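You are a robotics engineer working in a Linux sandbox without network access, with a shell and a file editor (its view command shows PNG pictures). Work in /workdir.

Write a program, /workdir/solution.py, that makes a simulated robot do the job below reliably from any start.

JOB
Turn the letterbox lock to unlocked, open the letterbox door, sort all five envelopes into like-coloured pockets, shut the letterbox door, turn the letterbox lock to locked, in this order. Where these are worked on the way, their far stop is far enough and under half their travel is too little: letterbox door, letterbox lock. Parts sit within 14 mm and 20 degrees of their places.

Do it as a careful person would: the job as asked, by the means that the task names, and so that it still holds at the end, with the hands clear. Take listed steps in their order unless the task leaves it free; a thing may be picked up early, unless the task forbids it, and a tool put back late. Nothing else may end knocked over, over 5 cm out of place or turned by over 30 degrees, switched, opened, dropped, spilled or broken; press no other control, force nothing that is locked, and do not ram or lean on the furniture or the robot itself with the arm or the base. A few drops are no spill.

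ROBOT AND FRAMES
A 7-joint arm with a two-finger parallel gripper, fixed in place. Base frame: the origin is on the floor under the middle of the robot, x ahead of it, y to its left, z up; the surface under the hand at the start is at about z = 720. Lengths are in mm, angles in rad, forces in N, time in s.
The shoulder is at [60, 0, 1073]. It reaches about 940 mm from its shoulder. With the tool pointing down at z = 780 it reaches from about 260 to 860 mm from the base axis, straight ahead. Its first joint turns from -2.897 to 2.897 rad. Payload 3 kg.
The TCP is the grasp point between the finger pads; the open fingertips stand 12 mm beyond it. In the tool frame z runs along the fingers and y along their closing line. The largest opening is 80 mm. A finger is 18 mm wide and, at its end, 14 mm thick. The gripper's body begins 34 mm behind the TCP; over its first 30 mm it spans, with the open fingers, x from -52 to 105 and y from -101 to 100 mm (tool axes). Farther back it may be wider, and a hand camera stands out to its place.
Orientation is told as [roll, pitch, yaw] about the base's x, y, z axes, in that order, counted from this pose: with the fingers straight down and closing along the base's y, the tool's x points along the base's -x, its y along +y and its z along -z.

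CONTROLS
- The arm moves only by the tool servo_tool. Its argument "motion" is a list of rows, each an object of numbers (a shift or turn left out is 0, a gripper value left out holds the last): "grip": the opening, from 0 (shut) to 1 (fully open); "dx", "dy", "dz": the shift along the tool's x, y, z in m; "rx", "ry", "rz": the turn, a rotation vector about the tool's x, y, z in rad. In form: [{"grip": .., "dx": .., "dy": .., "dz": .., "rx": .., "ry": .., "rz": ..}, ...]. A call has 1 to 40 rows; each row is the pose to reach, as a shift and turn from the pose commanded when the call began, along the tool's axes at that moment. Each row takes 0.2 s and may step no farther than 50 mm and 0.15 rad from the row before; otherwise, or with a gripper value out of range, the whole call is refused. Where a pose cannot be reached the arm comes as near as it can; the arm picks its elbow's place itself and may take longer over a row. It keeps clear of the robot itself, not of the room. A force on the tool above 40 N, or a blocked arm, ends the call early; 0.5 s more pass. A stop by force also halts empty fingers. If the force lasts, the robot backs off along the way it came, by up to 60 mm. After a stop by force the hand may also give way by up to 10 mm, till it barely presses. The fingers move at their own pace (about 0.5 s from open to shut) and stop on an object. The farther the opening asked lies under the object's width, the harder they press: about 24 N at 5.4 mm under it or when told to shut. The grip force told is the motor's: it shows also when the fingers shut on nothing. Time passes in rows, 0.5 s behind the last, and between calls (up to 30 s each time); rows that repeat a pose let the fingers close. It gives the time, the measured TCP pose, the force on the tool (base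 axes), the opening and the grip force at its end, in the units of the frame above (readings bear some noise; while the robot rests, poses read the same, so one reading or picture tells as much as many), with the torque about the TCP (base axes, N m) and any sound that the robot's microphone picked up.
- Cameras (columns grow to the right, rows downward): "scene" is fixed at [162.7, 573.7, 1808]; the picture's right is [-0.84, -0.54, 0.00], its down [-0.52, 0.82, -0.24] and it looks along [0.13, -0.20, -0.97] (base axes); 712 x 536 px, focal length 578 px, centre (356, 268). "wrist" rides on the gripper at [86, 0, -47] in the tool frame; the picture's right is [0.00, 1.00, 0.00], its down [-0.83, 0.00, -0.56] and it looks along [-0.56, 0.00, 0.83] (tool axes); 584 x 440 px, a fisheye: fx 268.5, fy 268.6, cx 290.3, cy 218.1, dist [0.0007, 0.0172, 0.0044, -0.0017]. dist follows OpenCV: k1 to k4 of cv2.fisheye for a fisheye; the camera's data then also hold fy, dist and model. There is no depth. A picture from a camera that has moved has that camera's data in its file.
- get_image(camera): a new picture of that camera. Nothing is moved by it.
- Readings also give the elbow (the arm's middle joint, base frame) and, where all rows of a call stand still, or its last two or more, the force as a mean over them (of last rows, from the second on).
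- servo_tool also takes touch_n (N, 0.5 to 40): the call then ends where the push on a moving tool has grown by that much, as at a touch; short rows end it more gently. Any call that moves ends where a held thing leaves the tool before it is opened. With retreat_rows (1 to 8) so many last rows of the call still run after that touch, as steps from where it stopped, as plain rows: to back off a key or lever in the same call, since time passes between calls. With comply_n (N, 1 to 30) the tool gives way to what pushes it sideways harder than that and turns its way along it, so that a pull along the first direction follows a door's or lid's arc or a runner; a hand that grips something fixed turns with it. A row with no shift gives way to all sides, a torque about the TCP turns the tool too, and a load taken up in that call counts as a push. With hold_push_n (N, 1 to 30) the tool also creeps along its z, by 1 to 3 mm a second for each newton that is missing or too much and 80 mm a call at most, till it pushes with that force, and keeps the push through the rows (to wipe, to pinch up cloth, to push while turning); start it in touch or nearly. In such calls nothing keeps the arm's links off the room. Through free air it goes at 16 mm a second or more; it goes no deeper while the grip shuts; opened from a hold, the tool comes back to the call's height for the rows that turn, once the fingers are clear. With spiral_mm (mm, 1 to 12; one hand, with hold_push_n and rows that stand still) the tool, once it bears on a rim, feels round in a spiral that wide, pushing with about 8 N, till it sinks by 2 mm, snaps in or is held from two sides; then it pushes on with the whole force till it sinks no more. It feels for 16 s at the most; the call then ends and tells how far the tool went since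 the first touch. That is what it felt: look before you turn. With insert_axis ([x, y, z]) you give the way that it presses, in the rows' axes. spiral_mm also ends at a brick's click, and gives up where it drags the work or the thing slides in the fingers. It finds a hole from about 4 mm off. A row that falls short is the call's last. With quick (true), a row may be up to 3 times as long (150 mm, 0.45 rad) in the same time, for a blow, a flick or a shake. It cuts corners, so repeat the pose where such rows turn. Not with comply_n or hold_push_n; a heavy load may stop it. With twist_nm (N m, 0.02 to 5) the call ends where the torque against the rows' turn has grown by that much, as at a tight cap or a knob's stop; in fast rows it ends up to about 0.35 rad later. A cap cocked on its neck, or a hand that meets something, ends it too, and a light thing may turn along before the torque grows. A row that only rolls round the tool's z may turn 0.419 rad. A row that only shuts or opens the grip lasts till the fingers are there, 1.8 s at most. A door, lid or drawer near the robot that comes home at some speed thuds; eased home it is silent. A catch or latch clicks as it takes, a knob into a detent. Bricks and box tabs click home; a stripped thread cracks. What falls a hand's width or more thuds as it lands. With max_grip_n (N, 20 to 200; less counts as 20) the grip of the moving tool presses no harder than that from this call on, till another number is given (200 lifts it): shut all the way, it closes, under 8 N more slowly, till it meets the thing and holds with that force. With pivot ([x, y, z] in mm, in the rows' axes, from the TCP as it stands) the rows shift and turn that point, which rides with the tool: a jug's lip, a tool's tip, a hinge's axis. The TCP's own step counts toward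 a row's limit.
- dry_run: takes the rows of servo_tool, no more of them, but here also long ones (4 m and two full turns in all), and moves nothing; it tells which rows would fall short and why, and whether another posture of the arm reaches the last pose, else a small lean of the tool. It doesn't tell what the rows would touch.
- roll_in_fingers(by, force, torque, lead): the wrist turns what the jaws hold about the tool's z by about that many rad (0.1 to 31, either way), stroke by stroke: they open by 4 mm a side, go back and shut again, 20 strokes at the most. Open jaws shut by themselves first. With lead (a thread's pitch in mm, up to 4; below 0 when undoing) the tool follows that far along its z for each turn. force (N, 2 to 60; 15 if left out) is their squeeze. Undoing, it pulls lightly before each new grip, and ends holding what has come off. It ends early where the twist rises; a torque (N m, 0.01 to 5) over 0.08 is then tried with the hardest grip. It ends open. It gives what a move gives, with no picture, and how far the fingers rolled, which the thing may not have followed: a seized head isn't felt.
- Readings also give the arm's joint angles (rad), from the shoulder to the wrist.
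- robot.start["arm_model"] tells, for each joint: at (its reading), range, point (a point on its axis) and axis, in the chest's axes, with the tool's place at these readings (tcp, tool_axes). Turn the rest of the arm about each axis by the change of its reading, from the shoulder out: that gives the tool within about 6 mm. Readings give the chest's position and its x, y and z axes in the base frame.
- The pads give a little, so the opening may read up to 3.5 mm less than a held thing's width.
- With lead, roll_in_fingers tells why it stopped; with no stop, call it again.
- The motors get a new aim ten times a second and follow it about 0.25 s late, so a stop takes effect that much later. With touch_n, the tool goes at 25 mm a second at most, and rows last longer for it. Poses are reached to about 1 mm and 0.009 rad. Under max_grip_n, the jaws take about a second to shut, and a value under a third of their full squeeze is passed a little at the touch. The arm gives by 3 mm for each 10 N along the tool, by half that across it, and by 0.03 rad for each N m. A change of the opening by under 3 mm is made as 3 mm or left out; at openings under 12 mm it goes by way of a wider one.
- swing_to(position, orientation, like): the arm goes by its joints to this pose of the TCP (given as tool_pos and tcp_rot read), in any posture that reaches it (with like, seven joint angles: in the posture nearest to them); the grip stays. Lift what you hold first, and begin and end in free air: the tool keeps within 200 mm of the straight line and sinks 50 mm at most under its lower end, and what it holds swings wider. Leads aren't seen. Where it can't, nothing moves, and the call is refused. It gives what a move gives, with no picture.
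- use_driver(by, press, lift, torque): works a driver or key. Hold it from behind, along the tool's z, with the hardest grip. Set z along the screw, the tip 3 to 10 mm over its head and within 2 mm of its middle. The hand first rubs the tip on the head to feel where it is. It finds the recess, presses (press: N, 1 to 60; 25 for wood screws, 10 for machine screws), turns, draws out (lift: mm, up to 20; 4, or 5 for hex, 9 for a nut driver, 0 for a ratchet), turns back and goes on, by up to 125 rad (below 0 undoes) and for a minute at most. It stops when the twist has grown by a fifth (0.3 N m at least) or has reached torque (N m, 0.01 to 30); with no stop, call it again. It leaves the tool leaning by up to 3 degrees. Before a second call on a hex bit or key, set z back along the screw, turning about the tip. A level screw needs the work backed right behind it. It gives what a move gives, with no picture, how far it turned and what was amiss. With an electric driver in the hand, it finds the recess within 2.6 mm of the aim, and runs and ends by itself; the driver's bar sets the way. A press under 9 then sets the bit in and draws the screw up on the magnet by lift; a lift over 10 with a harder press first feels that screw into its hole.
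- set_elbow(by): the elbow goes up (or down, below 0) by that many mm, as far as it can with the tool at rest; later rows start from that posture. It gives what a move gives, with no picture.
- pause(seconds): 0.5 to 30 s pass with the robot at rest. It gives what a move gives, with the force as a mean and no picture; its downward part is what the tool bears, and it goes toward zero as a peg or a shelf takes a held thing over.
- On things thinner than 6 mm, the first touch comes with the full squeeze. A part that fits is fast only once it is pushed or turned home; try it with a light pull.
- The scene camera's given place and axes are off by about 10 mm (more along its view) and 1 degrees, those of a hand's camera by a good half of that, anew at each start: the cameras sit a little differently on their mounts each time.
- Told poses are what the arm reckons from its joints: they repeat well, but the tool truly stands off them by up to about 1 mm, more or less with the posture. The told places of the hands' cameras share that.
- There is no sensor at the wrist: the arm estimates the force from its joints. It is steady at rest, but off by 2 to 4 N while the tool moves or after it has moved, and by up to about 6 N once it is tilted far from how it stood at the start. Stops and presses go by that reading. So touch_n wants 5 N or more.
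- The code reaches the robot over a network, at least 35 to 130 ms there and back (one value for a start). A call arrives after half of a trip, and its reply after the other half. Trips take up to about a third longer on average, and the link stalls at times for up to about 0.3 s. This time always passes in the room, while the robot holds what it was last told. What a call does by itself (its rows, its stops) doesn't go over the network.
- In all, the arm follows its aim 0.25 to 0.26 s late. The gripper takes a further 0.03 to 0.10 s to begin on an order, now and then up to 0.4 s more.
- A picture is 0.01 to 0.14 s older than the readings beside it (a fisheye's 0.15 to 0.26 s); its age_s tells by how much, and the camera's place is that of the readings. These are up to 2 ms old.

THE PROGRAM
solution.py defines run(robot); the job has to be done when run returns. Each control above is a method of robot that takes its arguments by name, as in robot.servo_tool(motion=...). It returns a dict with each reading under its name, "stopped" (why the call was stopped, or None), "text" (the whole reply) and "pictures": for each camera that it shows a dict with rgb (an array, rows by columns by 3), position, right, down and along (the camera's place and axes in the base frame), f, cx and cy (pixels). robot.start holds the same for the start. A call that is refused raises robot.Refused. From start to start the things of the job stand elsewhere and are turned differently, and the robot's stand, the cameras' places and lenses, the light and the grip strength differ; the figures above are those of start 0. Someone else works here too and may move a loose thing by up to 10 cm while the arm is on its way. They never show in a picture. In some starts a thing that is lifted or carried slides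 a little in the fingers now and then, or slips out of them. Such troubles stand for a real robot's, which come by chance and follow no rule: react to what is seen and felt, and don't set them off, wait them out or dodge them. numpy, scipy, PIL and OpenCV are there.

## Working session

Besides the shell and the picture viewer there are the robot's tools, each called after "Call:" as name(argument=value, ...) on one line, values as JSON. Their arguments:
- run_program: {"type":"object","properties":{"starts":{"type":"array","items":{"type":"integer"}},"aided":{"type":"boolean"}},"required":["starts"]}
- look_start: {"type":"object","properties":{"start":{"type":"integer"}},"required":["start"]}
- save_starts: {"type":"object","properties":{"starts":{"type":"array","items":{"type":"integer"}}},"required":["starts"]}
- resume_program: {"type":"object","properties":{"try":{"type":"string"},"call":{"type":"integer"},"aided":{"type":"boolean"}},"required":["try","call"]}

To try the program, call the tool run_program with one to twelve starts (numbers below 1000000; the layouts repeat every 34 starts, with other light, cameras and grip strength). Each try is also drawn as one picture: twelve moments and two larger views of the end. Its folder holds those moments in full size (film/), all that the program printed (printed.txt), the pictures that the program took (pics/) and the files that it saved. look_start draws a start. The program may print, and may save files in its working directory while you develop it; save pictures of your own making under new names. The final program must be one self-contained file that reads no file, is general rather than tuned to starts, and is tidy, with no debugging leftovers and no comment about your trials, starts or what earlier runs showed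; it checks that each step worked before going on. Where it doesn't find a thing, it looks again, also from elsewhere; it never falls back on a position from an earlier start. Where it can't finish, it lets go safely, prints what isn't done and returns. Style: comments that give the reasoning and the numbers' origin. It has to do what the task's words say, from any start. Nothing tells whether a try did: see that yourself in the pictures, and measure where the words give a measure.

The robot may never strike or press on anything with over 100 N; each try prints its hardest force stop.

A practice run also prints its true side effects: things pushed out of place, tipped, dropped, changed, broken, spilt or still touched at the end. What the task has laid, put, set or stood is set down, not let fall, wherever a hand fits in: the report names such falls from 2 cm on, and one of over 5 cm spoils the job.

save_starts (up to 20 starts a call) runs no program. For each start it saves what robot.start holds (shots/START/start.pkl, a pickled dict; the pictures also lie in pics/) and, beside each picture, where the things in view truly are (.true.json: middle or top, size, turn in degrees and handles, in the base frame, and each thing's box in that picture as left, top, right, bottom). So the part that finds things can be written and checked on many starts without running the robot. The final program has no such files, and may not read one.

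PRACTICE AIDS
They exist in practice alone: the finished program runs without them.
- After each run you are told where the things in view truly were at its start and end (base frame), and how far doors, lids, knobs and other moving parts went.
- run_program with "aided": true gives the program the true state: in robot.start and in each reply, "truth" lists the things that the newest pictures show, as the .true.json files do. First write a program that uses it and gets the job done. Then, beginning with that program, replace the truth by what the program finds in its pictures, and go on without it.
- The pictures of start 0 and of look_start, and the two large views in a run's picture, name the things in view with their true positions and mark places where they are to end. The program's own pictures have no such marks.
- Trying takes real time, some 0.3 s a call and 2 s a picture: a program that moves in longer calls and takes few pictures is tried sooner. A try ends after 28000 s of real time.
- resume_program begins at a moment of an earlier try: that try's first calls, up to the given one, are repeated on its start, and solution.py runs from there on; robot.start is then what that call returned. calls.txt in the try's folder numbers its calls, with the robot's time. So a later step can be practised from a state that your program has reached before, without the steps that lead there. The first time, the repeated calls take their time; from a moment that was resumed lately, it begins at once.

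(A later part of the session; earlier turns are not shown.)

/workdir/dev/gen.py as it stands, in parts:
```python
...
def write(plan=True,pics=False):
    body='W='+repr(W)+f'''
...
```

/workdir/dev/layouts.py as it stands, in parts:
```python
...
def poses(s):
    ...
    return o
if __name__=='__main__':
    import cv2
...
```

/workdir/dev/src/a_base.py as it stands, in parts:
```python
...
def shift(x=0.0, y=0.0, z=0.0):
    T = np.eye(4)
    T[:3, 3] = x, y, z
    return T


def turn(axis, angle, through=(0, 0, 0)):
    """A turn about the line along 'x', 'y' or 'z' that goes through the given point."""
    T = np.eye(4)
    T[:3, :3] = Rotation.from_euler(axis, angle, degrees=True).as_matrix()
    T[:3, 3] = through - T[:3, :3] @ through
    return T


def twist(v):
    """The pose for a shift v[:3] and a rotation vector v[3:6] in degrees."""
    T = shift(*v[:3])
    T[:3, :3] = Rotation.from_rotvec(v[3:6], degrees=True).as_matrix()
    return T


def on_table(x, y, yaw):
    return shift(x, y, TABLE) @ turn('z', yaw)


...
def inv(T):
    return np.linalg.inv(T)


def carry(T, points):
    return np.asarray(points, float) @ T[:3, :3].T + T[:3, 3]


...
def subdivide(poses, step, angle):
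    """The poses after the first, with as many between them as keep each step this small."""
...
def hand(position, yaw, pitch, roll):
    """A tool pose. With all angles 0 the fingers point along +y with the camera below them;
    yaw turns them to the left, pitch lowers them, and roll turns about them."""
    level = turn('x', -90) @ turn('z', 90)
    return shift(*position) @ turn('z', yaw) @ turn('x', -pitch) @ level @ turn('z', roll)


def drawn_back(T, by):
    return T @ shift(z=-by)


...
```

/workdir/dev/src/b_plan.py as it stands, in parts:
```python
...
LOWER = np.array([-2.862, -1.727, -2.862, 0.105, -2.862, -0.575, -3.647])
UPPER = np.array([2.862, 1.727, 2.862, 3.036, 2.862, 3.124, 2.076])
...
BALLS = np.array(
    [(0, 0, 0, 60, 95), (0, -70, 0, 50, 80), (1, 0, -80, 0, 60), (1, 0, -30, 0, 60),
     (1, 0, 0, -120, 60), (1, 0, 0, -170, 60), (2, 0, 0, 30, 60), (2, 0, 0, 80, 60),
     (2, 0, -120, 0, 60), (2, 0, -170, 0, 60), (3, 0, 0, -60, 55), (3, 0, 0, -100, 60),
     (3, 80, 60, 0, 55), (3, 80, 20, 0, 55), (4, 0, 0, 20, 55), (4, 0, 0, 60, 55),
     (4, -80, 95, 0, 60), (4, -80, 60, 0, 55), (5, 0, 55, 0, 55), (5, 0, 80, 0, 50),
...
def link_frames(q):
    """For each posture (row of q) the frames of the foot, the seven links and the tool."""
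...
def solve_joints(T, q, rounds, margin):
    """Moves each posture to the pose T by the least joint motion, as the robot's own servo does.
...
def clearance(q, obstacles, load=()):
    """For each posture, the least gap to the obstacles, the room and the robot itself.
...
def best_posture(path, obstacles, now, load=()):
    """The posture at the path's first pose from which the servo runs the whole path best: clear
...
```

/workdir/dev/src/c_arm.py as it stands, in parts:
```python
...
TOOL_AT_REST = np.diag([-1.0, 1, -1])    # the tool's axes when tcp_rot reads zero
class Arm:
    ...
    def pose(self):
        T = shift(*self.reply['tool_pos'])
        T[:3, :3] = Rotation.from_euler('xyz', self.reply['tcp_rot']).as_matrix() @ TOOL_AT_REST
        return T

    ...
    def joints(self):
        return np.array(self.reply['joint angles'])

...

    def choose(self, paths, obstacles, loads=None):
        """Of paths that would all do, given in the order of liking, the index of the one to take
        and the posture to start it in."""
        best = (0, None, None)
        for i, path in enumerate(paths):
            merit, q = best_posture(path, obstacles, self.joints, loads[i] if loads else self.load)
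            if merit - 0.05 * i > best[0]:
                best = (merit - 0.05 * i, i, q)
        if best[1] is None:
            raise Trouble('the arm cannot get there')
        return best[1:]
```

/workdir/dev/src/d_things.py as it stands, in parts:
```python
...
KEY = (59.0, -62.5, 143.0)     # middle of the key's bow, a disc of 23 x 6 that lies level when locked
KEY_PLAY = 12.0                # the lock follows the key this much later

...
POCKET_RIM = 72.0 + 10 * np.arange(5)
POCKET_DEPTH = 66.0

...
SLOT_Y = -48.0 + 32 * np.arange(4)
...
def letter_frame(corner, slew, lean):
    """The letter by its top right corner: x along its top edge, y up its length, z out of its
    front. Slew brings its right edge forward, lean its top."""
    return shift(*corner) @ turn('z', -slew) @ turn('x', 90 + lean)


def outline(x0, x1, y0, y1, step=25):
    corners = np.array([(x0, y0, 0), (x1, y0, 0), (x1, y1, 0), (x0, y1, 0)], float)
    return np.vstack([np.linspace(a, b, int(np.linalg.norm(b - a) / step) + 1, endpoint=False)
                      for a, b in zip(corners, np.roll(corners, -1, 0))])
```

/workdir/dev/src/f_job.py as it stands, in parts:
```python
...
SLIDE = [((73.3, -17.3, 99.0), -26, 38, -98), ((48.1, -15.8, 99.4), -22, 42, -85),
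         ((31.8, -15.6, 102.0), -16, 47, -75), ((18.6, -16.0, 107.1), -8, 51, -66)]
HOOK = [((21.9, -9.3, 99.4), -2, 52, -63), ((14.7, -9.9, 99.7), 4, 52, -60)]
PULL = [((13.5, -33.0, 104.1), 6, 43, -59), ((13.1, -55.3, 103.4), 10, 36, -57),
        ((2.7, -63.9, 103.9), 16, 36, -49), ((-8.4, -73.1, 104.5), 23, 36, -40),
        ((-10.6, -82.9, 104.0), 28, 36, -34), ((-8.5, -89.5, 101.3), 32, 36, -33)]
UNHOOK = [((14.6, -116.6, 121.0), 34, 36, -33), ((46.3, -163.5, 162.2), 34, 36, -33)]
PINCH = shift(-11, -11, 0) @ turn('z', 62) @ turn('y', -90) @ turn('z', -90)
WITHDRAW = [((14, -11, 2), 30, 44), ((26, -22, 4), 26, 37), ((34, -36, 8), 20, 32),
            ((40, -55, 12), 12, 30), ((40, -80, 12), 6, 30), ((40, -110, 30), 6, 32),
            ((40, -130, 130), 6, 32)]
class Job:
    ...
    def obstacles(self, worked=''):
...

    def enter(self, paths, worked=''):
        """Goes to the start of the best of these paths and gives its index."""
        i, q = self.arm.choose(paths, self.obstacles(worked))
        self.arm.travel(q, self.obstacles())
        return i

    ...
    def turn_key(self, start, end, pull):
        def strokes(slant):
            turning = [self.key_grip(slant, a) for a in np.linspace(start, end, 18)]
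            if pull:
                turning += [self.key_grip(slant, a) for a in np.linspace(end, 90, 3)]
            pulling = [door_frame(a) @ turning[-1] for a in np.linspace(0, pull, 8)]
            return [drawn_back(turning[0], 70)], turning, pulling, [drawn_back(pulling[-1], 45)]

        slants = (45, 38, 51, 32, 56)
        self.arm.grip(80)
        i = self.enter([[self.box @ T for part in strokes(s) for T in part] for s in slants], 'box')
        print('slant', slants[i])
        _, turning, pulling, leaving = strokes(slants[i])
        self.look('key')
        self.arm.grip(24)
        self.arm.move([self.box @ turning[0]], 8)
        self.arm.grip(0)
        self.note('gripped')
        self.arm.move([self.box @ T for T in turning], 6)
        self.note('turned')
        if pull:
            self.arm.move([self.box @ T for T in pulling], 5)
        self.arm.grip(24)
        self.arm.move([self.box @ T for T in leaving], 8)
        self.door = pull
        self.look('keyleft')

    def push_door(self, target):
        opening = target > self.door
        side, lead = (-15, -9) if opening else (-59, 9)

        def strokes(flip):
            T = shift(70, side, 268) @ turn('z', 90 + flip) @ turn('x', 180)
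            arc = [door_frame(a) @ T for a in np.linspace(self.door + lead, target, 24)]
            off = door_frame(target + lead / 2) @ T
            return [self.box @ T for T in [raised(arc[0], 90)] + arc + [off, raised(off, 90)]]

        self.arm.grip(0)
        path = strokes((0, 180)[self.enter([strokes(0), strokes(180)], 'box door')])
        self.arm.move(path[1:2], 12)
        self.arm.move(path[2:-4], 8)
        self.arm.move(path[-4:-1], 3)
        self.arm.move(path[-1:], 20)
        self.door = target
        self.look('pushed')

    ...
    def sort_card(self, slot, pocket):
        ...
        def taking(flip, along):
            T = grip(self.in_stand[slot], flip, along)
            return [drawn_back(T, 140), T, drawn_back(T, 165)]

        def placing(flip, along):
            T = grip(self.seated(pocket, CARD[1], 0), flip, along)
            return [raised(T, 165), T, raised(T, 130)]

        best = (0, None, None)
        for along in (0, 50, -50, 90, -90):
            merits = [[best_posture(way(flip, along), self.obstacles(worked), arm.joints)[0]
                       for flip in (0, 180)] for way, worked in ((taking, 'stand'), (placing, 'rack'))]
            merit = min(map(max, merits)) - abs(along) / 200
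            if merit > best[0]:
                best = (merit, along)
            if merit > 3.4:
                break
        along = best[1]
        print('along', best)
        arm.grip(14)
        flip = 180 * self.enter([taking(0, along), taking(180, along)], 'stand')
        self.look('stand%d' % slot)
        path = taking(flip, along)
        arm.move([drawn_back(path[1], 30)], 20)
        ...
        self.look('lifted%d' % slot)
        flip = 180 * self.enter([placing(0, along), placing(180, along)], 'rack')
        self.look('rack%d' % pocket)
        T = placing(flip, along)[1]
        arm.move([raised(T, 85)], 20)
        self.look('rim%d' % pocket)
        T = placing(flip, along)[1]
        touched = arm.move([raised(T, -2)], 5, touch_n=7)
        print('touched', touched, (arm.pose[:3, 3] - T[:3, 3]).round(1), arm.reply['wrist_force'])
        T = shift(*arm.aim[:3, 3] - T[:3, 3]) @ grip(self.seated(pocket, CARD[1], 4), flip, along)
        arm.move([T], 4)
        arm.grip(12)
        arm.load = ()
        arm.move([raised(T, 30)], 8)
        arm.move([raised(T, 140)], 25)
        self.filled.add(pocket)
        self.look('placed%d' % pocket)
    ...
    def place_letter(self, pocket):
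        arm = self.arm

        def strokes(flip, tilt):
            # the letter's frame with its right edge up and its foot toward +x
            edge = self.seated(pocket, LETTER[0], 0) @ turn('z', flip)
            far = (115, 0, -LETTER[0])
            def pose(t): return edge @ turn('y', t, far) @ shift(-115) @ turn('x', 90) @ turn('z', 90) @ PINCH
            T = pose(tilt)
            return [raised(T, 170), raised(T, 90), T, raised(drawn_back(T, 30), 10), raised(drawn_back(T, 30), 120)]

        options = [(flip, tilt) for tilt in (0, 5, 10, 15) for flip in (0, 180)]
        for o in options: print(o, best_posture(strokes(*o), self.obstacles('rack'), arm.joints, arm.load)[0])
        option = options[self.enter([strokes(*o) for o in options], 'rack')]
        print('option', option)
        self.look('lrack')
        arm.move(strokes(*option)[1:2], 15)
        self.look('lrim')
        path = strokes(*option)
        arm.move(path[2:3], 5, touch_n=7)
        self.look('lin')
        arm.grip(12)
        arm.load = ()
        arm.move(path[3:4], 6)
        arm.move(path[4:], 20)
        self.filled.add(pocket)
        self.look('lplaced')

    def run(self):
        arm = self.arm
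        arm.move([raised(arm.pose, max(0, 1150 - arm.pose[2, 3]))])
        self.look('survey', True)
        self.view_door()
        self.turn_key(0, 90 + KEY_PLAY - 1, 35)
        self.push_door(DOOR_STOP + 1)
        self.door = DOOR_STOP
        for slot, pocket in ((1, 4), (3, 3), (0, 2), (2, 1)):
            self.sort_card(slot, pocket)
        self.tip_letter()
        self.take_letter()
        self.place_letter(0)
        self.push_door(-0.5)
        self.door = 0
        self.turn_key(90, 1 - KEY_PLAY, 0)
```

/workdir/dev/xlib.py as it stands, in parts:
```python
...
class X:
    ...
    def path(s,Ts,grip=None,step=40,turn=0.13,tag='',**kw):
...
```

```bash
cd /workdir/runs/021_start0; cut -c1-130 printed.txt | head -42
```

```text
survey t 1.9 op 80.0 0.0 box [384.0, 627.0, 866.0] -67.0 0 door 0.0 lock None env [  8.5   7.3 112. ] y-90 t70 [724.0, 940.0] 
door0 t 7.3 op 80.0 0.0 box [384.0, 627.0, 866.0] -67.0 0 door 0.0 lock 0.0 env [  8.5   7.3 112. ] y-90 t70 [724.0, 940.0] 
door1 t 14.2 op 80.0 0.0 box [384.0, 627.0, 866.0] -67.0 0 door 0.0 lock 0.0 env [  8.5   7.3 112. ] y-90 t70 [724.0, 940.0] 
door2 t 22.1 op 80.0 0.1 box [384.0, 627.0, 866.0] -67.0 0 door 0.0 lock 0.0 env [  8.5   7.3 112. ] y-90 t70 [724.0, 940.0] 
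door3 t 25.3 op 80.0 0.1 box [384.0, 627.0, 866.0] -67.0 0 door 0.0 lock 0.0 env [  8.5   7.3 112. ] y-90 t70 [724.0, 940.0] 
door4 t 35.9 op 80.0 0.0 box [384.0, 627.0, 866.0] -67.0 0 door 0.0 lock 0.0 env [  8.5   7.3 112. ] y-90 t70 [724.0, 940.0] 
door5 t 41.9 op 80.0 0.0 box [384.0, 627.0, 866.0] -67.0 0 door 0.0 lock 0.0 env [  8.5   7.3 112. ] y-90 t70 [724.0, 940.0] 
slant 56
key t 50.9 op 80.0 0.0 box [384.0, 627.0, 866.0] -67.0 0 door 0.0 lock 0.0 env [  8.5   7.3 112. ] y-90 t70 [724.0, 940.0] 
gripped t 56.9 op 5.0 23.8 box [384.0, 627.0, 866.0] -67.0 0 door 0.0 lock 0.0 env [  8.5   7.3 112. ] y-90 t70 [724.0, 940.0] 
turned t 65.4 op 5.0 24.1 box [385.0, 627.0, 866.0] -67.0 0 door 0.2 lock 86.8 env [  8.5   7.3 112. ] y-90 t70 [724.0, 940.0] 
keyleft t 73.9 op 24.1 0.1 box [384.0, 627.0, 866.0] -67.0 0 door 35.4 lock 86.8 env [  8.5   7.3 112. ] y-90 t70 [724.0, 940.0] 
pushed t 103.8 op 0.0 18.4 box [384.0, 627.0, 866.0] -67.0 0 door 108.5 lock 86.8 env [  7.6   7.6 112. ] y-90 t70 [724.0, 940.0] 
along (np.float64(3.9128715360297823), 0)
stand1 t 110.4 op 14.0 0.0 box [384.0, 627.0, 866.0] -67.0 0 door 108.5 lock 86.8 env [  7.6   7.6 112. ] y-90 t70 [724.0, 940.0] 
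gripped t 115.6 op 1.6 24.2 box [384.0, 627.0, 866.0] -67.0 0 door 108.5 lock 86.8 env [  7.6   7.6 112. ] y-90 t70 [724.0, 940.0]
lifted1 t 119.1 op 1.6 24.1 box [384.0, 627.0, 866.0] -67.0 0 door 108.5 lock 86.8 env [  7.6   7.6 112. ] y-90 t70 [724.0, 940.0]
rack4 t 123.4 op 1.6 24.6 box [384.0, 627.0, 866.0] -67.0 0 door 108.5 lock 86.8 env [  7.6   7.6 112. ] y-90 t70 [724.0, 940.0] 
rim4 t 124.9 op 1.6 23.7 box [384.0, 627.0, 866.0] -67.0 0 door 108.5 lock 86.8 env [  7.6   7.6 112. ] y-90 t70 [724.0, 940.0] 
touched True [ 0.7 -0.1  5.8] [0.3, 1.1, 1.2]
placed4 t 134.7 op 11.6 0.0 box [384.0, 627.0, 866.0] -67.0 0 door 108.5 lock 86.8 env [  7.6   7.6 112. ] y-90 t70 [724.0, 940.0]
along (np.float64(3.4239845888852805), 50)
stand3 t 143.0 op 14.6 0.0 box [384.0, 627.0, 866.0] -67.0 0 door 108.5 lock 86.8 env [  7.6   7.6 112. ] y-90 t70 [724.0, 940.0] 
gripped t 148.2 op 1.6 23.7 box [384.0, 627.0, 866.0] -67.0 0 door 108.5 lock 86.8 env [  7.6   7.6 112. ] y-90 t70 [724.0, 940.0]
lifted3 t 151.7 op 1.6 23.2 box [384.0, 627.0, 866.0] -67.0 0 door 108.5 lock 86.8 env [  7.6   7.6 112. ] y-90 t70 [724.0, 940.0]
rack3 t 157.8 op 1.6 24.0 box [384.0, 627.0, 866.0] -67.0 0 door 108.5 lock 86.8 env [  7.6   7.6 112. ] y-90 t70 [724.0, 940.0] 
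rim3 t 159.2 op 1.6 24.0 box [384.0, 627.0, 866.0] -67.0 0 door 108.5 lock 86.8 env [  7.6   7.6 112. ] y-90 t70 [724.0, 940.0] 
touched True [ 0.4 -0.4  6.1] [0.2, 0.5, 1.5]
placed3 t 169.1 op 11.6 0.1 box [384.0, 627.0, 866.0] -67.0 0 door 108.5 lock 86.8 env [  7.6   7.6 112. ] y-90 t70 [724.0, 940.0]
along (np.float64(3.9937074919773705), 0)
stand0 t 175.1 op 14.6 0.1 box [384.0, 627.0, 866.0] -67.0 0 door 108.5 lock 86.8 env [  7.6   7.6 112. ] y-90 t70 [724.0, 940.0] 
gripped t 180.3 op 1.6 24.1 box [384.0, 627.0, 866.0] -67.0 0 door 108.5 lock 86.8 env [  7.6   7.6 112. ] y-90 t70 [724.0, 940.0]
lifted0 t 183.8 op 1.6 24.1 box [384.0, 627.0, 866.0] -67.0 0 door 108.5 lock 86.8 env [  7.6   7.6 112. ] y-90 t70 [724.0, 940.0]
rack2 t 187.4 op 1.6 23.8 box [384.0, 627.0, 866.0] -67.0 0 door 108.5 lock 86.8 env [  7.6   7.6 112. ] y-90 t70 [724.0, 940.0] 
rim2 t 188.9 op 1.6 24.4 box [384.0, 627.0, 866.0] -67.0 0 door 108.5 lock 86.8 env [  7.6   7.6 112. ] y-90 t70 [724.0, 940.0] 
touched True [ 0.6 -0.2  6.3] [-0.6, 1.6, 1.2]
placed2 t 198.8 op 11.6 0.1 box [384.0, 627.0, 866.0] -67.0 0 door 108.5 lock 86.8 env [  7.6   7.6 112. ] y-90 t70 [724.0, 940.0]
along (np.float64(3.5288628444779198), 0)
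stand2 t 204.9 op 14.6 0.0 box [384.0, 627.0, 866.0] -67.0 0 door 108.5 lock 86.8 env [  7.6   7.6 112. ] y-90 t70 [724.0, 940.0] 
gripped t 210.1 op 1.6 24.0 box [384.0, 627.0, 866.0] -67.0 0 door 108.5 lock 86.8 env [  7.6   7.6 112. ] y-90 t70 [724.0, 940.0]
lifted2 t 213.6 op 1.6 23.8 box [384.0, 627.0, 866.0] -67.0 0 door 108.5 lock 86.8 env [  7.6   7.6 112. ] y-90 t70 [724.0, 940.0]
rack1 t 218.9 op 1.6 24.3 box [384.0, 627.0, 866.0] -67.0 0 door 108.5 lock 86.8 env [  7.6   7.6 112. ] y-90 t70 [724.0, 940.0] 
```

View /workdir/runs/021_start0/film.png

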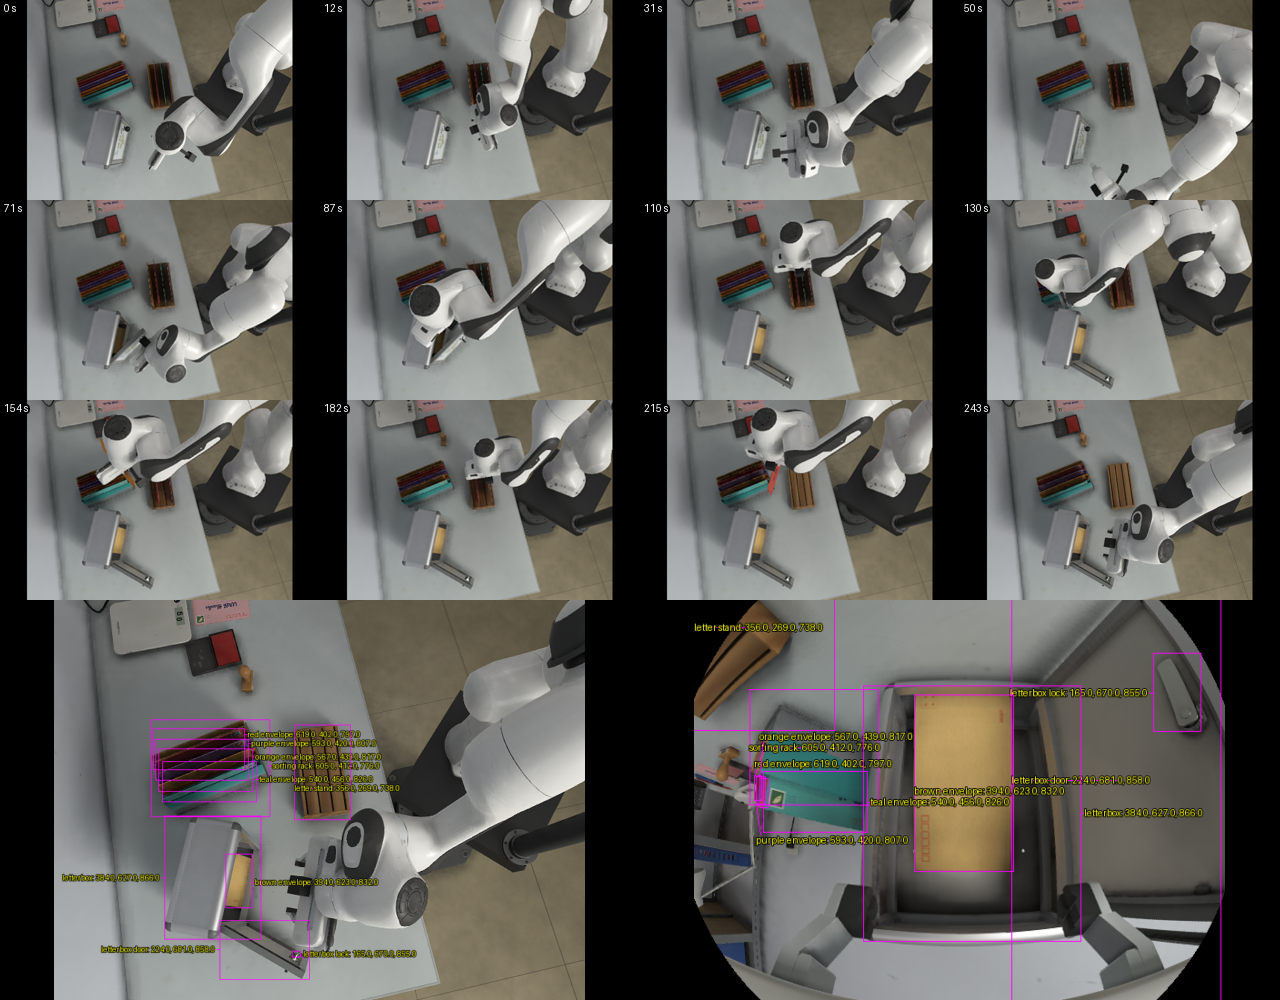

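```bash
cd /workdir/dev; sed -i 's/^POCKET_DEPTH = 66.0/POCKET_DEPTH = 60.0/; s/^KEY_PLAY = 12.0/KEY_PLAY = 13.0/' src/d_things.py; sed -i 's/(-15, -9) if opening/(-27, -12) if opening/; s/90 + KEY_PLAY - 1/90 + KEY_PLAY/; s/1 - KEY_PLAY/-KEY_PLAY/' src/f_job.py
cat > p1.py <<'E'
import sys
for f in 'a_base b_plan c_arm d_things f_job'.split(): exec(open(f'/workdir/dev/src/{f}.py').read())
from layouts import poses
def job(s):
    o=poses(s);j=Job.__new__(Job);P=lambda c:on_table(c[0],c[1],np.degrees(c[2]))
    j.box,j.rack,j.stand=P(o['box']),P(o['rack']),P(o['stand']);j.door=112;j.in_stand=dict.fromkeys(range(4));j.filled=set();return j
def handgap(path,ob,load=()):
    b=np.vstack([BALLS[BALLS[:,0]==8][:,1:],[(0,0,-135,46),(0,0,-190,50)]]+[(*p,4) for p in load]);best=(999,)
    for n,T in enumerate([path[0]]+subdivide(path,15,4)):
        P=carry(T,b[:,:3])
        for k,(F,h,w) in enumerate(ob):
            if w or k==0: continue
            d=np.abs((P-F[:3,3])@F[:3,:3])-h;g=np.linalg.norm(np.maximum(d,0),axis=1)+np.minimum(d.max(1),0)-b[:,3]
            if g.min()<best[0]: best=(g.min(),k,b[g.argmin(),:3],n)
    return best
slide, hook, pull, unhook = ([hand(*row) for row in rows] for rows in (SLIDE, HOOK, PULL, UNHOOK))
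way_in = [shift(-8) @ drawn_back(slide[0], 130), shift(-6) @ drawn_back(slide[0], 16),drawn_back(slide[0], 12)]
H=way_in+slide+hook+pull+unhook
at = letter_frame((0,-91,222), 32,48) @ shift(z=-2) @ PINCH
W=[shift(*at[:3, 3] + by) @ letter_frame((0, 0, 0), s, l) @ shift(11, 11, 0) @ PINCH for by, s, l in WITHDRAW]
LOAD=carry(inv(PINCH), outline(-120, 0, -230, 0))
if __name__=='__main__':
  for s in range(34):
    j=job(s);line=f'{s:2d} '
    for done in ((),(3,),(3,2),(0,1,2,3)):
        j.in_stand=[i for i in range(4) if i not in done];j.filled={(2,4,1,3)[i] for i in done};ob=j.obstacles('box')
        a=handgap([j.box@T for T in H],ob);b=handgap([j.box@T for T in W],ob,LOAD)
        line+=f'| {a[0]:4.0f} o{a[1]:2d} {str(a[2].astype(int)):16s} n{a[3]:2d} w{b[0]:4.0f}'
    print(line)
E
python p1.py
```

```text
 0 |   51 o13 [103  -5 -68]    n42 w 115|   51 o14 [103  -5 -68]    n42 w 115|   51 o15 [103  -5 -68]    n42 w 115|   78 o 3 [103  -5 -68]    n37 w 108
 1 |   76 o12 [103  -5 -68]    n42 w  91|   76 o13 [103  -5 -68]    n42 w  91|   76 o14 [103  -5 -68]    n42 w  91|   85 o15 [ 93  -5 -54]    n10 w  84
 2 |   -9 o13 [103  -5 -68]    n40 w  59|   -9 o14 [103  -5 -68]    n40 w  59|   -9 o15 [103  -5 -68]    n40 w  59|   42 o 3 [103   5 -68]    n36 w  52
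 3 |   19 o11 [103  -5 -68]    n39 w  98|   19 o12 [103  -5 -68]    n39 w  73|   19 o13 [103  -5 -68]    n39 w  73|   19 o14 [103  -5 -68]    n39 w  60
 4 |   66 o15 [103  -5 -68]    n41 w  75|   68 o15 [103  -5 -68]    n42 w  75|   80 o15 [103  -5 -68]    n42 w  75|   72 o15 [ 93  -5 -54]    n10 w  68
 5 |   65 o11 [  0 -22   0]    n10 w  35|   65 o12 [  0 -22   0]    n10 w  35|   65 o13 [  0 -22   0]    n10 w  35|   65 o14 [  0 -22   0]    n10 w  35
 6 |   64 o15 [ 93   5 -54]    n10 w  78|   81 o15 [103   5 -68]    n10 w  78|  104 o15 [103   5 -68]    n10 w  78|  106 o 3 [103  -5 -68]    n27 w  78
 7 |   44 o12 [103  -5 -68]    n42 w  76|   44 o13 [103  -5 -68]    n42 w  76|   44 o14 [103  -5 -68]    n42 w  76|   56 o15 [ 93  -5 -54]    n10 w  76
 8 |   18 o12 [103   5 -68]    n42 w 110|   18 o13 [103   5 -68]    n42 w 110|   18 o14 [103   5 -68]    n42 w 110|   75 o 3 [103   5 -68]    n39 w 110
 9 |    9 o14 [103   5 -68]    n42 w  83|    9 o15 [103   5 -68]    n42 w  83|   32 o15 [103   5 -68]    n42 w  83|   46 o15 [ 93  -5 -54]    n10 w  83
10 |  -15 o15 [103   5 -68]    n40 w  82|   12 o15 [103   5 -68]    n42 w  90|   21 o14 [  0  74 -88]    n39 w  90|   30 o 3 [103   5 -68]    n34 w 107
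11 |   40 o15 [103   5 -68]    n42 w 131|   48 o15 [103   5 -68]    n42 w 136|   69 o15 [103   5 -68]    n42 w 129|   72 o 7 [103   5 -68]    n42 w 129
12 |   63 o15 [ 93   5 -54]    n10 w  98|   68 o15 [103   5 -68]    n10 w  98|   78 o14 [103  -5 -68]    n42 w  98|  103 o 3 [103  -5 -68]    n37 w  91
13 |   55 o12 [103  -5 -68]    n42 w  88|   55 o13 [103  -5 -68]    n42 w  88|   55 o14 [103  -5 -68]    n42 w  88|   93 o 3 [103  -5 -68]    n38 w  85
14 |   14 o14 [  0  74 -88]    n38 w  90|   14 o15 [  0  74 -88]    n38 w  90|   18 o15 [  0  74 -88]    n38 w  95|   68 o 7 [103   5 -68]    n42 w 129
15 |   21 o15 [103   5 -68]    n42 w 118|   52 o15 [103   5 -68]    n42 w 124|   78 o 3 [103   5 -68]    n39 w 135|   78 o 3 [103   5 -68]    n39 w 146
16 |   15 o15 [103   5 -68]    n42 w  54|   31 o12 [ 93  -5 -54]    n22 w  54|   31 o13 [ 93  -5 -54]    n22 w  54|   12 o15 [ 93  -5 -54]    n10 w  54
17 |  126 o 7 [  0 -22   0]    n10 w 106|  126 o 7 [  0 -22   0]    n10 w 106|  126 o 7 [  0 -22   0]    n10 w 106|  126 o 7 [  0 -22   0]    n10 w 106
18 |   -9 o13 [  0  74 -88]    n36 w  46|   -9 o14 [  0  74 -88]    n36 w  69|   -9 o15 [  0  74 -88]    n36 w  73|   29 o 3 [ 93   5 -54]    n34 w  83
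19 |  103 o 9 [  0 -22   0]    n10 w  75|  103 o 9 [  0 -22   0]    n10 w  75|  103 o10 [  0 -22   0]    n10 w  75|  103 o10 [  0 -22   0]    n10 w  75
20 |  116 o 7 [  0 -22   0]    n10 w  77|  116 o 7 [  0 -22   0]    n10 w  77|  116 o 7 [  0 -22   0]    n10 w  77|  116 o 7 [  0 -22   0]    n10 w  77
21 |   -8 o15 [103   5 -68]    n40 w  93|   19 o15 [103   5 -68]    n42 w  88|   32 o14 [  0  74 -88]    n40 w  88|   14 o15 [103   5 -68]    n10 w  71
22 |   17 o15 [103   5 -68]    n42 w  68|   42 o12 [ 93   5 -54]    n10 w  68|   42 o13 [ 93   5 -54]    n10 w  68|   24 o15 [103  -5 -68]    n10 w  63
23 |   -7 o15 [103   5 -68]    n41 w 107|   14 o15 [103   5 -68]    n42 w 117|   44 o15 [103   5 -68]    n42 w 117|   53 o 3 [103   5 -68]    n37 w 117
24 |  117 o12 [103  -5 -68]    n42 w 101|  117 o13 [103  -5 -68]    n42 w 101|  117 o14 [103  -5 -68]    n42 w 101|  135 o 7 [  0 -22   0]    n10 w 101
25 |   28 o 7 [103  -5 -68]    n36 w  99|   28 o 7 [103  -5 -68]    n36 w  97|   28 o 7 [103  -5 -68]    n36 w  91|   28 o 7 [103  -5 -68]    n36 w  90
26 |  107 o11 [  0 -22   0]    n10 w  84|  107 o12 [  0 -22   0]    n10 w  84|  107 o13 [  0 -22   0]    n10 w  84|  107 o14 [  0 -22   0]    n10 w  84
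27 |   96 o11 [  0 -22   0]    n10 w  70|   96 o12 [  0 -22   0]    n10 w  70|   96 o13 [  0 -22   0]    n10 w  70|   96 o14 [  0 -22   0]    n10 w  70
28 |    9 o12 [103  -5 -68]    n42 w  70|    9 o13 [103  -5 -68]    n42 w  70|    9 o14 [103  -5 -68]    n42 w  70|   60 o 3 [103   5 -68]    n37 w  70
29 |   12 o15 [ 93   5 -54]    n10 w  48|   26 o15 [103   5 -68]    n10 w  48|   29 o14 [103  -5 -68]    n41 w  48|   58 o 3 [103  -5 -68]    n35 w  48
30 |  137 o14 [103  -5 -68]    n42 w 115|  137 o15 [103  -5 -68]    n42 w 115|  138 o 7 [  0 -22   0]    n10 w 115|  138 o 7 [  0 -22   0]    n10 w 115
31 |   10 o15 [103   5 -68]    n42 w 108|   39 o15 [103   5 -68]    n42 w 108|   56 o15 [  0  74 -88]    n42 w 108|   66 o 3 [103   5 -68]    n38 w 126
32 |  146 o 7 [ 93  -5 -54]    n10 w 143|  146 o 7 [ 93  -5 -54]    n10 w 143|  146 o 7 [ 93  -5 -54]    n10 w 143|  146 o 7 [ 93  -5 -54]    n10 w 143
33 |  131 o11 [  0 -22   0]    n10 w  97|  131 o12 [  0 -22   0]    n10 w  97|  131 o13 [  0 -22   0]    n10 w  97|  130 o15 [  0 -84 -53]    n20 w  97
```

```bash
cd /workdir/dev; cat > p2.py <<'E'
exec(open('/workdir/dev/p1.py').read().rsplit("if __name__",1)[0])
def explain(path,ob,now,load=()):
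    m,q=best_posture(path,ob,now,load)
    if q is None: return 'no run'
    Q=[q]
    for T in subdivide(path,30,6): Q.append(solve_joints(T,Q[-1][None],8,0.04)[0][0])
    Q=np.array(Q);g=[clearance(Q,[o],load) for o in ob];g0=clearance(Q,[],load);k=int(np.argmin([x.min() for x in g]))
    return f'merit {m:.2f} self {g0.min():.0f} ob{k} {g[k].min():.0f} at {g[k].argmin()}/{len(Q)} margin {np.minimum(Q-LOWER,UPPER-Q).min():.2f} q {q.round(1)}'
if __name__=='__main__':
  for s in(0,3,7):
    j=job(s);j.in_stand=[];j.filled={1,2,3,4};print(explain([j.box@T for T in H],j.obstacles('box'),np.array([1,0,0,2,0,1,0.])))
  q=best_posture([j.box@T for T in H],[],np.zeros(7))[1];F=link_frames(q)[0];print([ (carry(inv(F[8])@F[7],b[1:4]).round(),b[4]) for b in BALLS if b[0]==7])
E
python p2.py
```

```text
merit -52.52 self 125 ob1 -45 at 14/30 margin 0.28 q [ 0.6  0.6  0.8  2.  -1.5  1.3  0.7]
merit -52.93 self 134 ob1 -45 at 14/30 margin 0.16 q [-0.2  0.7  1.3  2.4 -2.2  1.   0.4]
merit -53.12 self 85 ob1 -45 at 14/30 margin 0.10 q [ 0.1  0.9  1.4  2.3 -1.9  1.6  0.6]
[(array([   0.,   -0., -137.]), np.float64(46.0)), (array([  14.,  -49., -125.]), np.float64(25.0)), (array([ -14.,  -49., -125.]), np.float64(25.0)), (array([  14.,  -74., -122.]), np.float64(22.0)), (array([ -14.,  -74., -122.]), np.float64(22.0))]
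```

```bash
cd /workdir/dev; sed -i 's/part = moving \& (link < HAND) if worked else moving/part = moving \& (link < 7) if worked else moving/' src/b_plan.py
python - <<'E'
s=open('src/c_arm.py').read()
a=s.index("        best = (0, None, None)");b=s.index("        if best[1] is None")
s=s[:a]+'''        best = (0, None, None)
        for i, path in enumerate(paths):
            merit, q = best_posture(path, obstacles, self.joints, self.load)
            if merit - 0.03 * i > best[0]:
                best = (merit - 0.03 * i, i, q)
            if merit > enough:
                break
'''+s[b:]
s=s.replace("def choose(self, paths, obstacles, loads=None)","def choose(self, paths, obstacles, enough)")
open('src/c_arm.py','w').write(s)
s=open('src/f_job.py').read()
s=s.replace("def enter(self, paths, worked=''):","def enter(self, paths, worked='', enough=9):").replace("self.arm.choose(paths, self.obstacles(worked))","self.arm.choose(paths, self.obstacles(worked), enough)").replace("for s in slants], 'box')","for s in slants], 'box', 3.0)")
s=s.replace("        for o in options: print(o, best_posture(strokes(*o), self.obstacles('rack'), arm.joints, arm.load)[0])\n","").replace("for o in options], 'rack')","for o in options], 'rack', 3.0)")
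open('src/f_job.py','w').write(s)
E
cat > mock.py <<'E'
exec(open('/workdir/dev/p2.py').read().rsplit("if __name__",1)[0])
import time,builtins
class Mock:
    class Refused(Exception): pass
    def __init__(s): s.q=np.array([.9,-.2,0,2.3,0,1.05,.9]);s.start=s.rep();s.swings=0
    def rep(s):
        T=link_frames(s.q)[0,8];return {'tool_pos':T[:3,3],'tcp_rot':Rotation.from_matrix(T[:3,:3]@TOOL_AT_REST).as_euler('xyz'),'joint angles':s.q,'stopped':None,'opening':1,'wrist_force':0}
    def servo_tool(s,motion,**k):
        T0=link_frames(s.q)[0,8]
        for r in motion:
            T=T0@twist([*(1000*r.get(a,0) for a in('dx','dy','dz')),*(np.degrees(r.get(a,0)) for a in('rx','ry','rz'))]);q,_=solve_joints(T,s.q[None],10,0.0)
            if not len(q): break
            s.q=q[0]
        return s.rep()
    def swing_to(s,position,orientation,like): s.q=np.array(like);s.swings+=1;return s.rep()
class Eyes:
    def __init__(s,*a): pass
OUT=[]
def look(s,tag,scene=False): pass
Job.look=look;Job.note=lambda *a:0
_ch=Arm.choose
def ch(s,paths,ob,enough):
    i,q=_ch(s,paths,ob,enough);path=paths[i];Q=[q]
    for T in subdivide(path,30,6): Q.append(solve_joints(T,Q[-1][None],8,0.04)[0][0])
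    Q=np.array(Q);OUT.append(f'{sys._getframe(2).f_code.co_name[:6]}{i}:{clearance(Q,ob,s.load).min():.0f}/{np.minimum(Q-LOWER,UPPER-Q).min():.2f}');return i,q
Arm.choose=ch
for s in map(int,sys.argv[1:]):
    r=Mock();j=job(s);j.arm=Arm(r);j.door=0;j.letter=(np.array([0,-91,222.]),32,18)
    j.in_stand={i:j.stand@shift(0,SLOT_Y[i]+7,116)@turn('x',-5) for i in range(4)};OUT.clear();t=time.time()
    print=lambda *a:OUT.append('A%d'%a[1][1]) if a[0]=='along' and a[1][1] else (OUT.append(str(a)) if a[0]=='view' else 0)
    try: j.run()
    except Trouble as e:
        import traceback;OUT.append('FAIL '+str(e)+' '+' '.join(f.name for f in traceback.extract_tb(e.__traceback__)))
    builtins.print(s,f'{time.time()-t:.0f}s',r.swings,*[o for o in OUT if not o.startswith(('view_d','sort_c','push_d')) or float(o.split(':')[1].split('/')[0])<25 or float(o.split('/')[1])<.2],flush=True)
E
export OMP_NUM_THREADS=1; (python mock.py $(seq 0 2 33) > o1.txt 2>&1 & python mock.py $(seq 1 2 33) > o2.txt 2>&1; wait); sort -n o1.txt o2.txt
```

```text
               ~~~~~~^^^^^^^^^^^^^^^^^^^^^^^^
         ~~~~~^^
        ~~~^^^^^^^^^^^^^^^^^^^
    i,q=_ch(s,paths,ob,enough);path=paths[i];Q=[q]
    raise LinAlgError("SVD did not converge")
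    try: j.run()
    u, s, vh = gufunc(a, signature=signature)
  File "/workdir/dev/mock.py", line 23, in ch
  File "/workdir/dev/mock.py", line 31, in <module>
  File "<string>", line 117, in best_posture
  File "<string>", line 152, in sort_card
  File "<string>", line 262, in run
  File "<string>", line 48, in enter
  File "<string>", line 66, in solve_joints
  File "<string>", line 82, in choose
  File "scipy/spatial/transform/_rotation.pyx", line 1159, in scipy.spatial.transform._rotation.Rotation.from_matrix
  r = _umath_linalg.det(a, signature=signature)
numpy/linalg/_linalg.py:2431: RuntimeWarning: invalid value encountered in det
0 9s 98 turn_k4:37/0.11 sort_c1:22/1.14 A50 sort_c1:23/0.38 sort_c0:16/0.44 sort_c1:18/1.01 tip_le0:29/0.39 tip_le0:16/0.23 take_l0:90/0.57 place_0:8/0.51 turn_k2:18/0.43
Traceback (most recent call last):
numpy.linalg.LinAlgError: SVD did not converge
1 6s 71 turn_k0:38/0.04 sort_c1:15/0.86 A50 sort_c1:18/0.80 tip_le0:29/0.46 tip_le0:29/0.26 take_l0:96/0.63 FAIL the arm cannot get there <module> run place_letter enter ch choose
2 9s 100 turn_k2:28/0.21 sort_c1:22/0.66 sort_c0:18/0.87 tip_le0:29/0.60 tip_le0:29/0.26 take_l0:96/0.72 place_0:8/0.41 turn_k0:18/0.43
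3 8s 87 turn_k0:38/0.15 sort_c0:14/0.86 sort_c0:14/0.74 sort_c1:18/1.11 tip_le0:29/0.48 tip_le0:17/0.04 take_l0:56/0.37 place_6:8/0.69 turn_k0:20/0.40
4 8s 82 turn_k0:30/0.11 A90 sort_c1:4/1.18 A50 sort_c1:17/1.06 sort_c1:18/0.87 tip_le0:29/0.46 tip_le0:18/0.39 take_l0:96/0.83 place_4:8/0.39 FAIL the arm cannot get there <module> run push_door enter ch choose
5 6s 79 turn_k0:38/0.18 sort_c0:18/0.99 tip_le0:29/0.48 tip_le0:12/0.40 take_l0:96/0.76 place_0:8/0.75 FAIL the arm cannot get there <module> run push_door enter ch choose
6 1s 21 ('view', 2, Trouble('the arm cannot get there')) turn_k1:13/0.14 FAIL the arm cannot get there <module> run push_door enter ch choose
7 1s 25 view_d0:16/0.15 FAIL the arm cannot get there <module> run turn_key enter ch choose
8 5s 77 turn_k0:32/0.15 sort_c0:18/1.01 tip_le0:29/0.39 tip_le0:29/0.04 FAIL the arm cannot get there <module> run take_letter enter ch choose
10 8s 102 turn_k2:22/0.26 sort_c0:18/0.97 tip_le0:29/0.45 tip_le0:29/0.20 take_l0:69/0.43 place_5:8/0.45 turn_k2:18/0.27
12 8s 94 turn_k4:37/0.15 sort_c1:10/1.03 A50 A90 sort_c1:18/1.02 tip_le0:29/0.38 tip_le0:29/0.13 take_l0:45/0.40 place_0:8/0.52 turn_k0:20/0.29
14 8s 91 turn_k4:24/0.33 sort_c0:18/0.96 tip_le0:29/0.41 tip_le0:29/0.19 take_l0:96/0.44 place_1:8/0.40 turn_k4:16/0.29
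16 6s 88 turn_k0:35/0.12 sort_c0:14/0.67 sort_c1:18/0.82 tip_le0:29/0.55 tip_le0:12/0.26 take_l0:93/0.53 place_0:8/0.54 turn_k0:20/0.49
18 7s 89 turn_k4:5/0.33 A50 sort_c0:5/0.83 sort_c0:14/0.43 sort_c0:23/0.70 sort_c0:18/0.66 tip_le0:29/0.57 tip_le0:29/0.10 take_l0:96/0.50 place_5:8/0.49 turn_k4:16/0.33
20 8s 98 turn_k4:35/0.20 A50 sort_c0:16/0.60 sort_c0:18/1.08 tip_le0:29/0.41 tip_le0:27/0.22 take_l0:96/0.62 place_5:8/0.40 turn_k0:20/0.34
22 6s 102 turn_k0:37/0.16 sort_c1:21/1.01 sort_c0:16/0.90 sort_c0:14/0.79 sort_c1:18/0.76 tip_le0:29/0.60 tip_le0:24/0.22 take_l0:71/0.54 place_0:8/0.73 turn_k0:20/0.34
24 6s 93 turn_k2:34/0.16 sort_c0:18/1.03 tip_le0:29/0.50 tip_le0:29/0.19 take_l0:95/0.58 place_1:8/0.69 turn_k0:20/0.28
26 8s 68 turn_k0:36/0.19 A50 A-50 sort_c1:17/0.39 tip_le0:29/0.40 tip_le0:19/0.41 take_l0:96/0.84 FAIL the arm cannot get there <module> run place_letter enter ch choose
28 6s 69 turn_k0:38/0.04 sort_c1:18/0.84 tip_le0:29/0.46 tip_le0:29/0.04 take_l0:70/0.12 FAIL the arm cannot get there <module> run place_letter enter ch choose
30 3s 42 turn_k0:38/0.04 A90 sort_c0:21/0.62 FAIL the arm stopped short: out of reach <module> run sort_card move
32 8s 87 turn_k0:38/0.34 sort_c0:18/1.12 tip_le0:29/0.77 tip_le0:10/0.30 take_l0:96/0.62 place_5:8/0.47 turn_k0:20/0.41
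```

```bash
cd /workdir/dev; ls; ls src; cat build.sh; cat src/a_base.py
```

```text
build.sh
cal32.npy
e1.py
e2.py
e3.py
e4.py
e5.py
e6.py
e7.py
f1.py
f2.py
f3.py
g1.py
g2.py
g3.py
g4.py
g5.py
g6.py
g7.py
g8.py
gen.py
geo.py
geo2.py
geolib.py
k1.py
k2.py
kin.py
layouts.py
m1.png
m2.png
mock.py
mont.py
o1.txt
o2.txt
p1.py
p2.py
s1.py
s10.py
s11.py
s12.py
s13.py
s14.py
s15.py
s16.py
s2.py
s3.py
s4.py
s5.py
s6.py
s7.py
s8.pkl
s8.py
s9.py
src
t1.py
t10.py
t2.py
t3.py
t4.py
t5.py
t6.py
t7.py
t8.py
t9.py
tab.py
vis.py
xlib.py
xplan.py
a_base.py
b_plan.py
c_arm.py
d_things.py
f_job.py
z_aided.py
#!/bin/bash
cd /workdir/dev/src; cat "$@" > /workdir/solution.py
"""Unlock and open the letterbox, sort five envelopes by colour, shut and lock it again.

Lengths are in mm. Angles are in degrees, but for the arm's joints (rad). A pose is a 4 x 4
matrix. Each thing has a frame of its own on the table top, in which its measures are given.
"""
import cv2
import numpy as np
from scipy.ndimage import map_coordinates
from scipy.optimize import least_squares, minimize
from scipy.spatial.transform import Rotation

TABLE = 720.0


class Trouble(Exception):
    """A step did not work out."""


# ------------------------------------------------------------------ poses

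def shift(x=0.0, y=0.0, z=0.0):
    T = np.eye(4)
    T[:3, 3] = x, y, z
    return T


def turn(axis, angle, through=(0, 0, 0)):
    """A turn about the line along 'x', 'y' or 'z' that goes through the given point."""
    T = np.eye(4)
    T[:3, :3] = Rotation.from_euler(axis, angle, degrees=True).as_matrix()
    T[:3, 3] = through - T[:3, :3] @ through
    return T


def twist(v):
    """The pose for a shift v[:3] and a rotation vector v[3:6] in degrees."""
    T = shift(*v[:3])
    T[:3, :3] = Rotation.from_rotvec(v[3:6], degrees=True).as_matrix()
    return T


def on_table(x, y, yaw):
    return shift(x, y, TABLE) @ turn('z', yaw)


def yaw_of(T):
    return np.degrees(np.arctan2(T[1, 0], T[0, 0]))


def inv(T):
    return np.linalg.inv(T)


def carry(T, points):
    return np.asarray(points, float) @ T[:3, :3].T + T[:3, 3]


def apart(A, B):
    """Distance and angle between two poses."""
    angle = Rotation.from_matrix(A[:3, :3].T @ B[:3, :3]).magnitude()
    return np.linalg.norm(A[:3, 3] - B[:3, 3]), np.degrees(angle)


def between(A, B, t):
    spin = Rotation.from_matrix(A[:3, :3].T @ B[:3, :3]).as_rotvec(degrees=True)
    T = A @ twist([0, 0, 0, *(spin * t)])
    T[:3, 3] += (B[:3, 3] - A[:3, 3]) * t
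    return T


def subdivide(poses, step, angle):
    """The poses after the first, with as many between them as keep each step this small."""
    out = []
    for A, B in zip(poses, poses[1:]):
        d, a = apart(A, B)
        n = max(1, int(np.ceil(max(d / step, a / angle))))
        out += [between(A, B, (i + 1) / n) for i in range(n)]
    return out


def hand(position, yaw, pitch, roll):
    """A tool pose. With all angles 0 the fingers point along +y with the camera below them;
    yaw turns them to the left, pitch lowers them, and roll turns about them."""
    level = turn('x', -90) @ turn('z', 90)
    return shift(*position) @ turn('z', yaw) @ turn('x', -pitch) @ level @ turn('z', roll)


def drawn_back(T, by):
    return T @ shift(z=-by)


def raised(T, by):
    return shift(z=by) @ T
```

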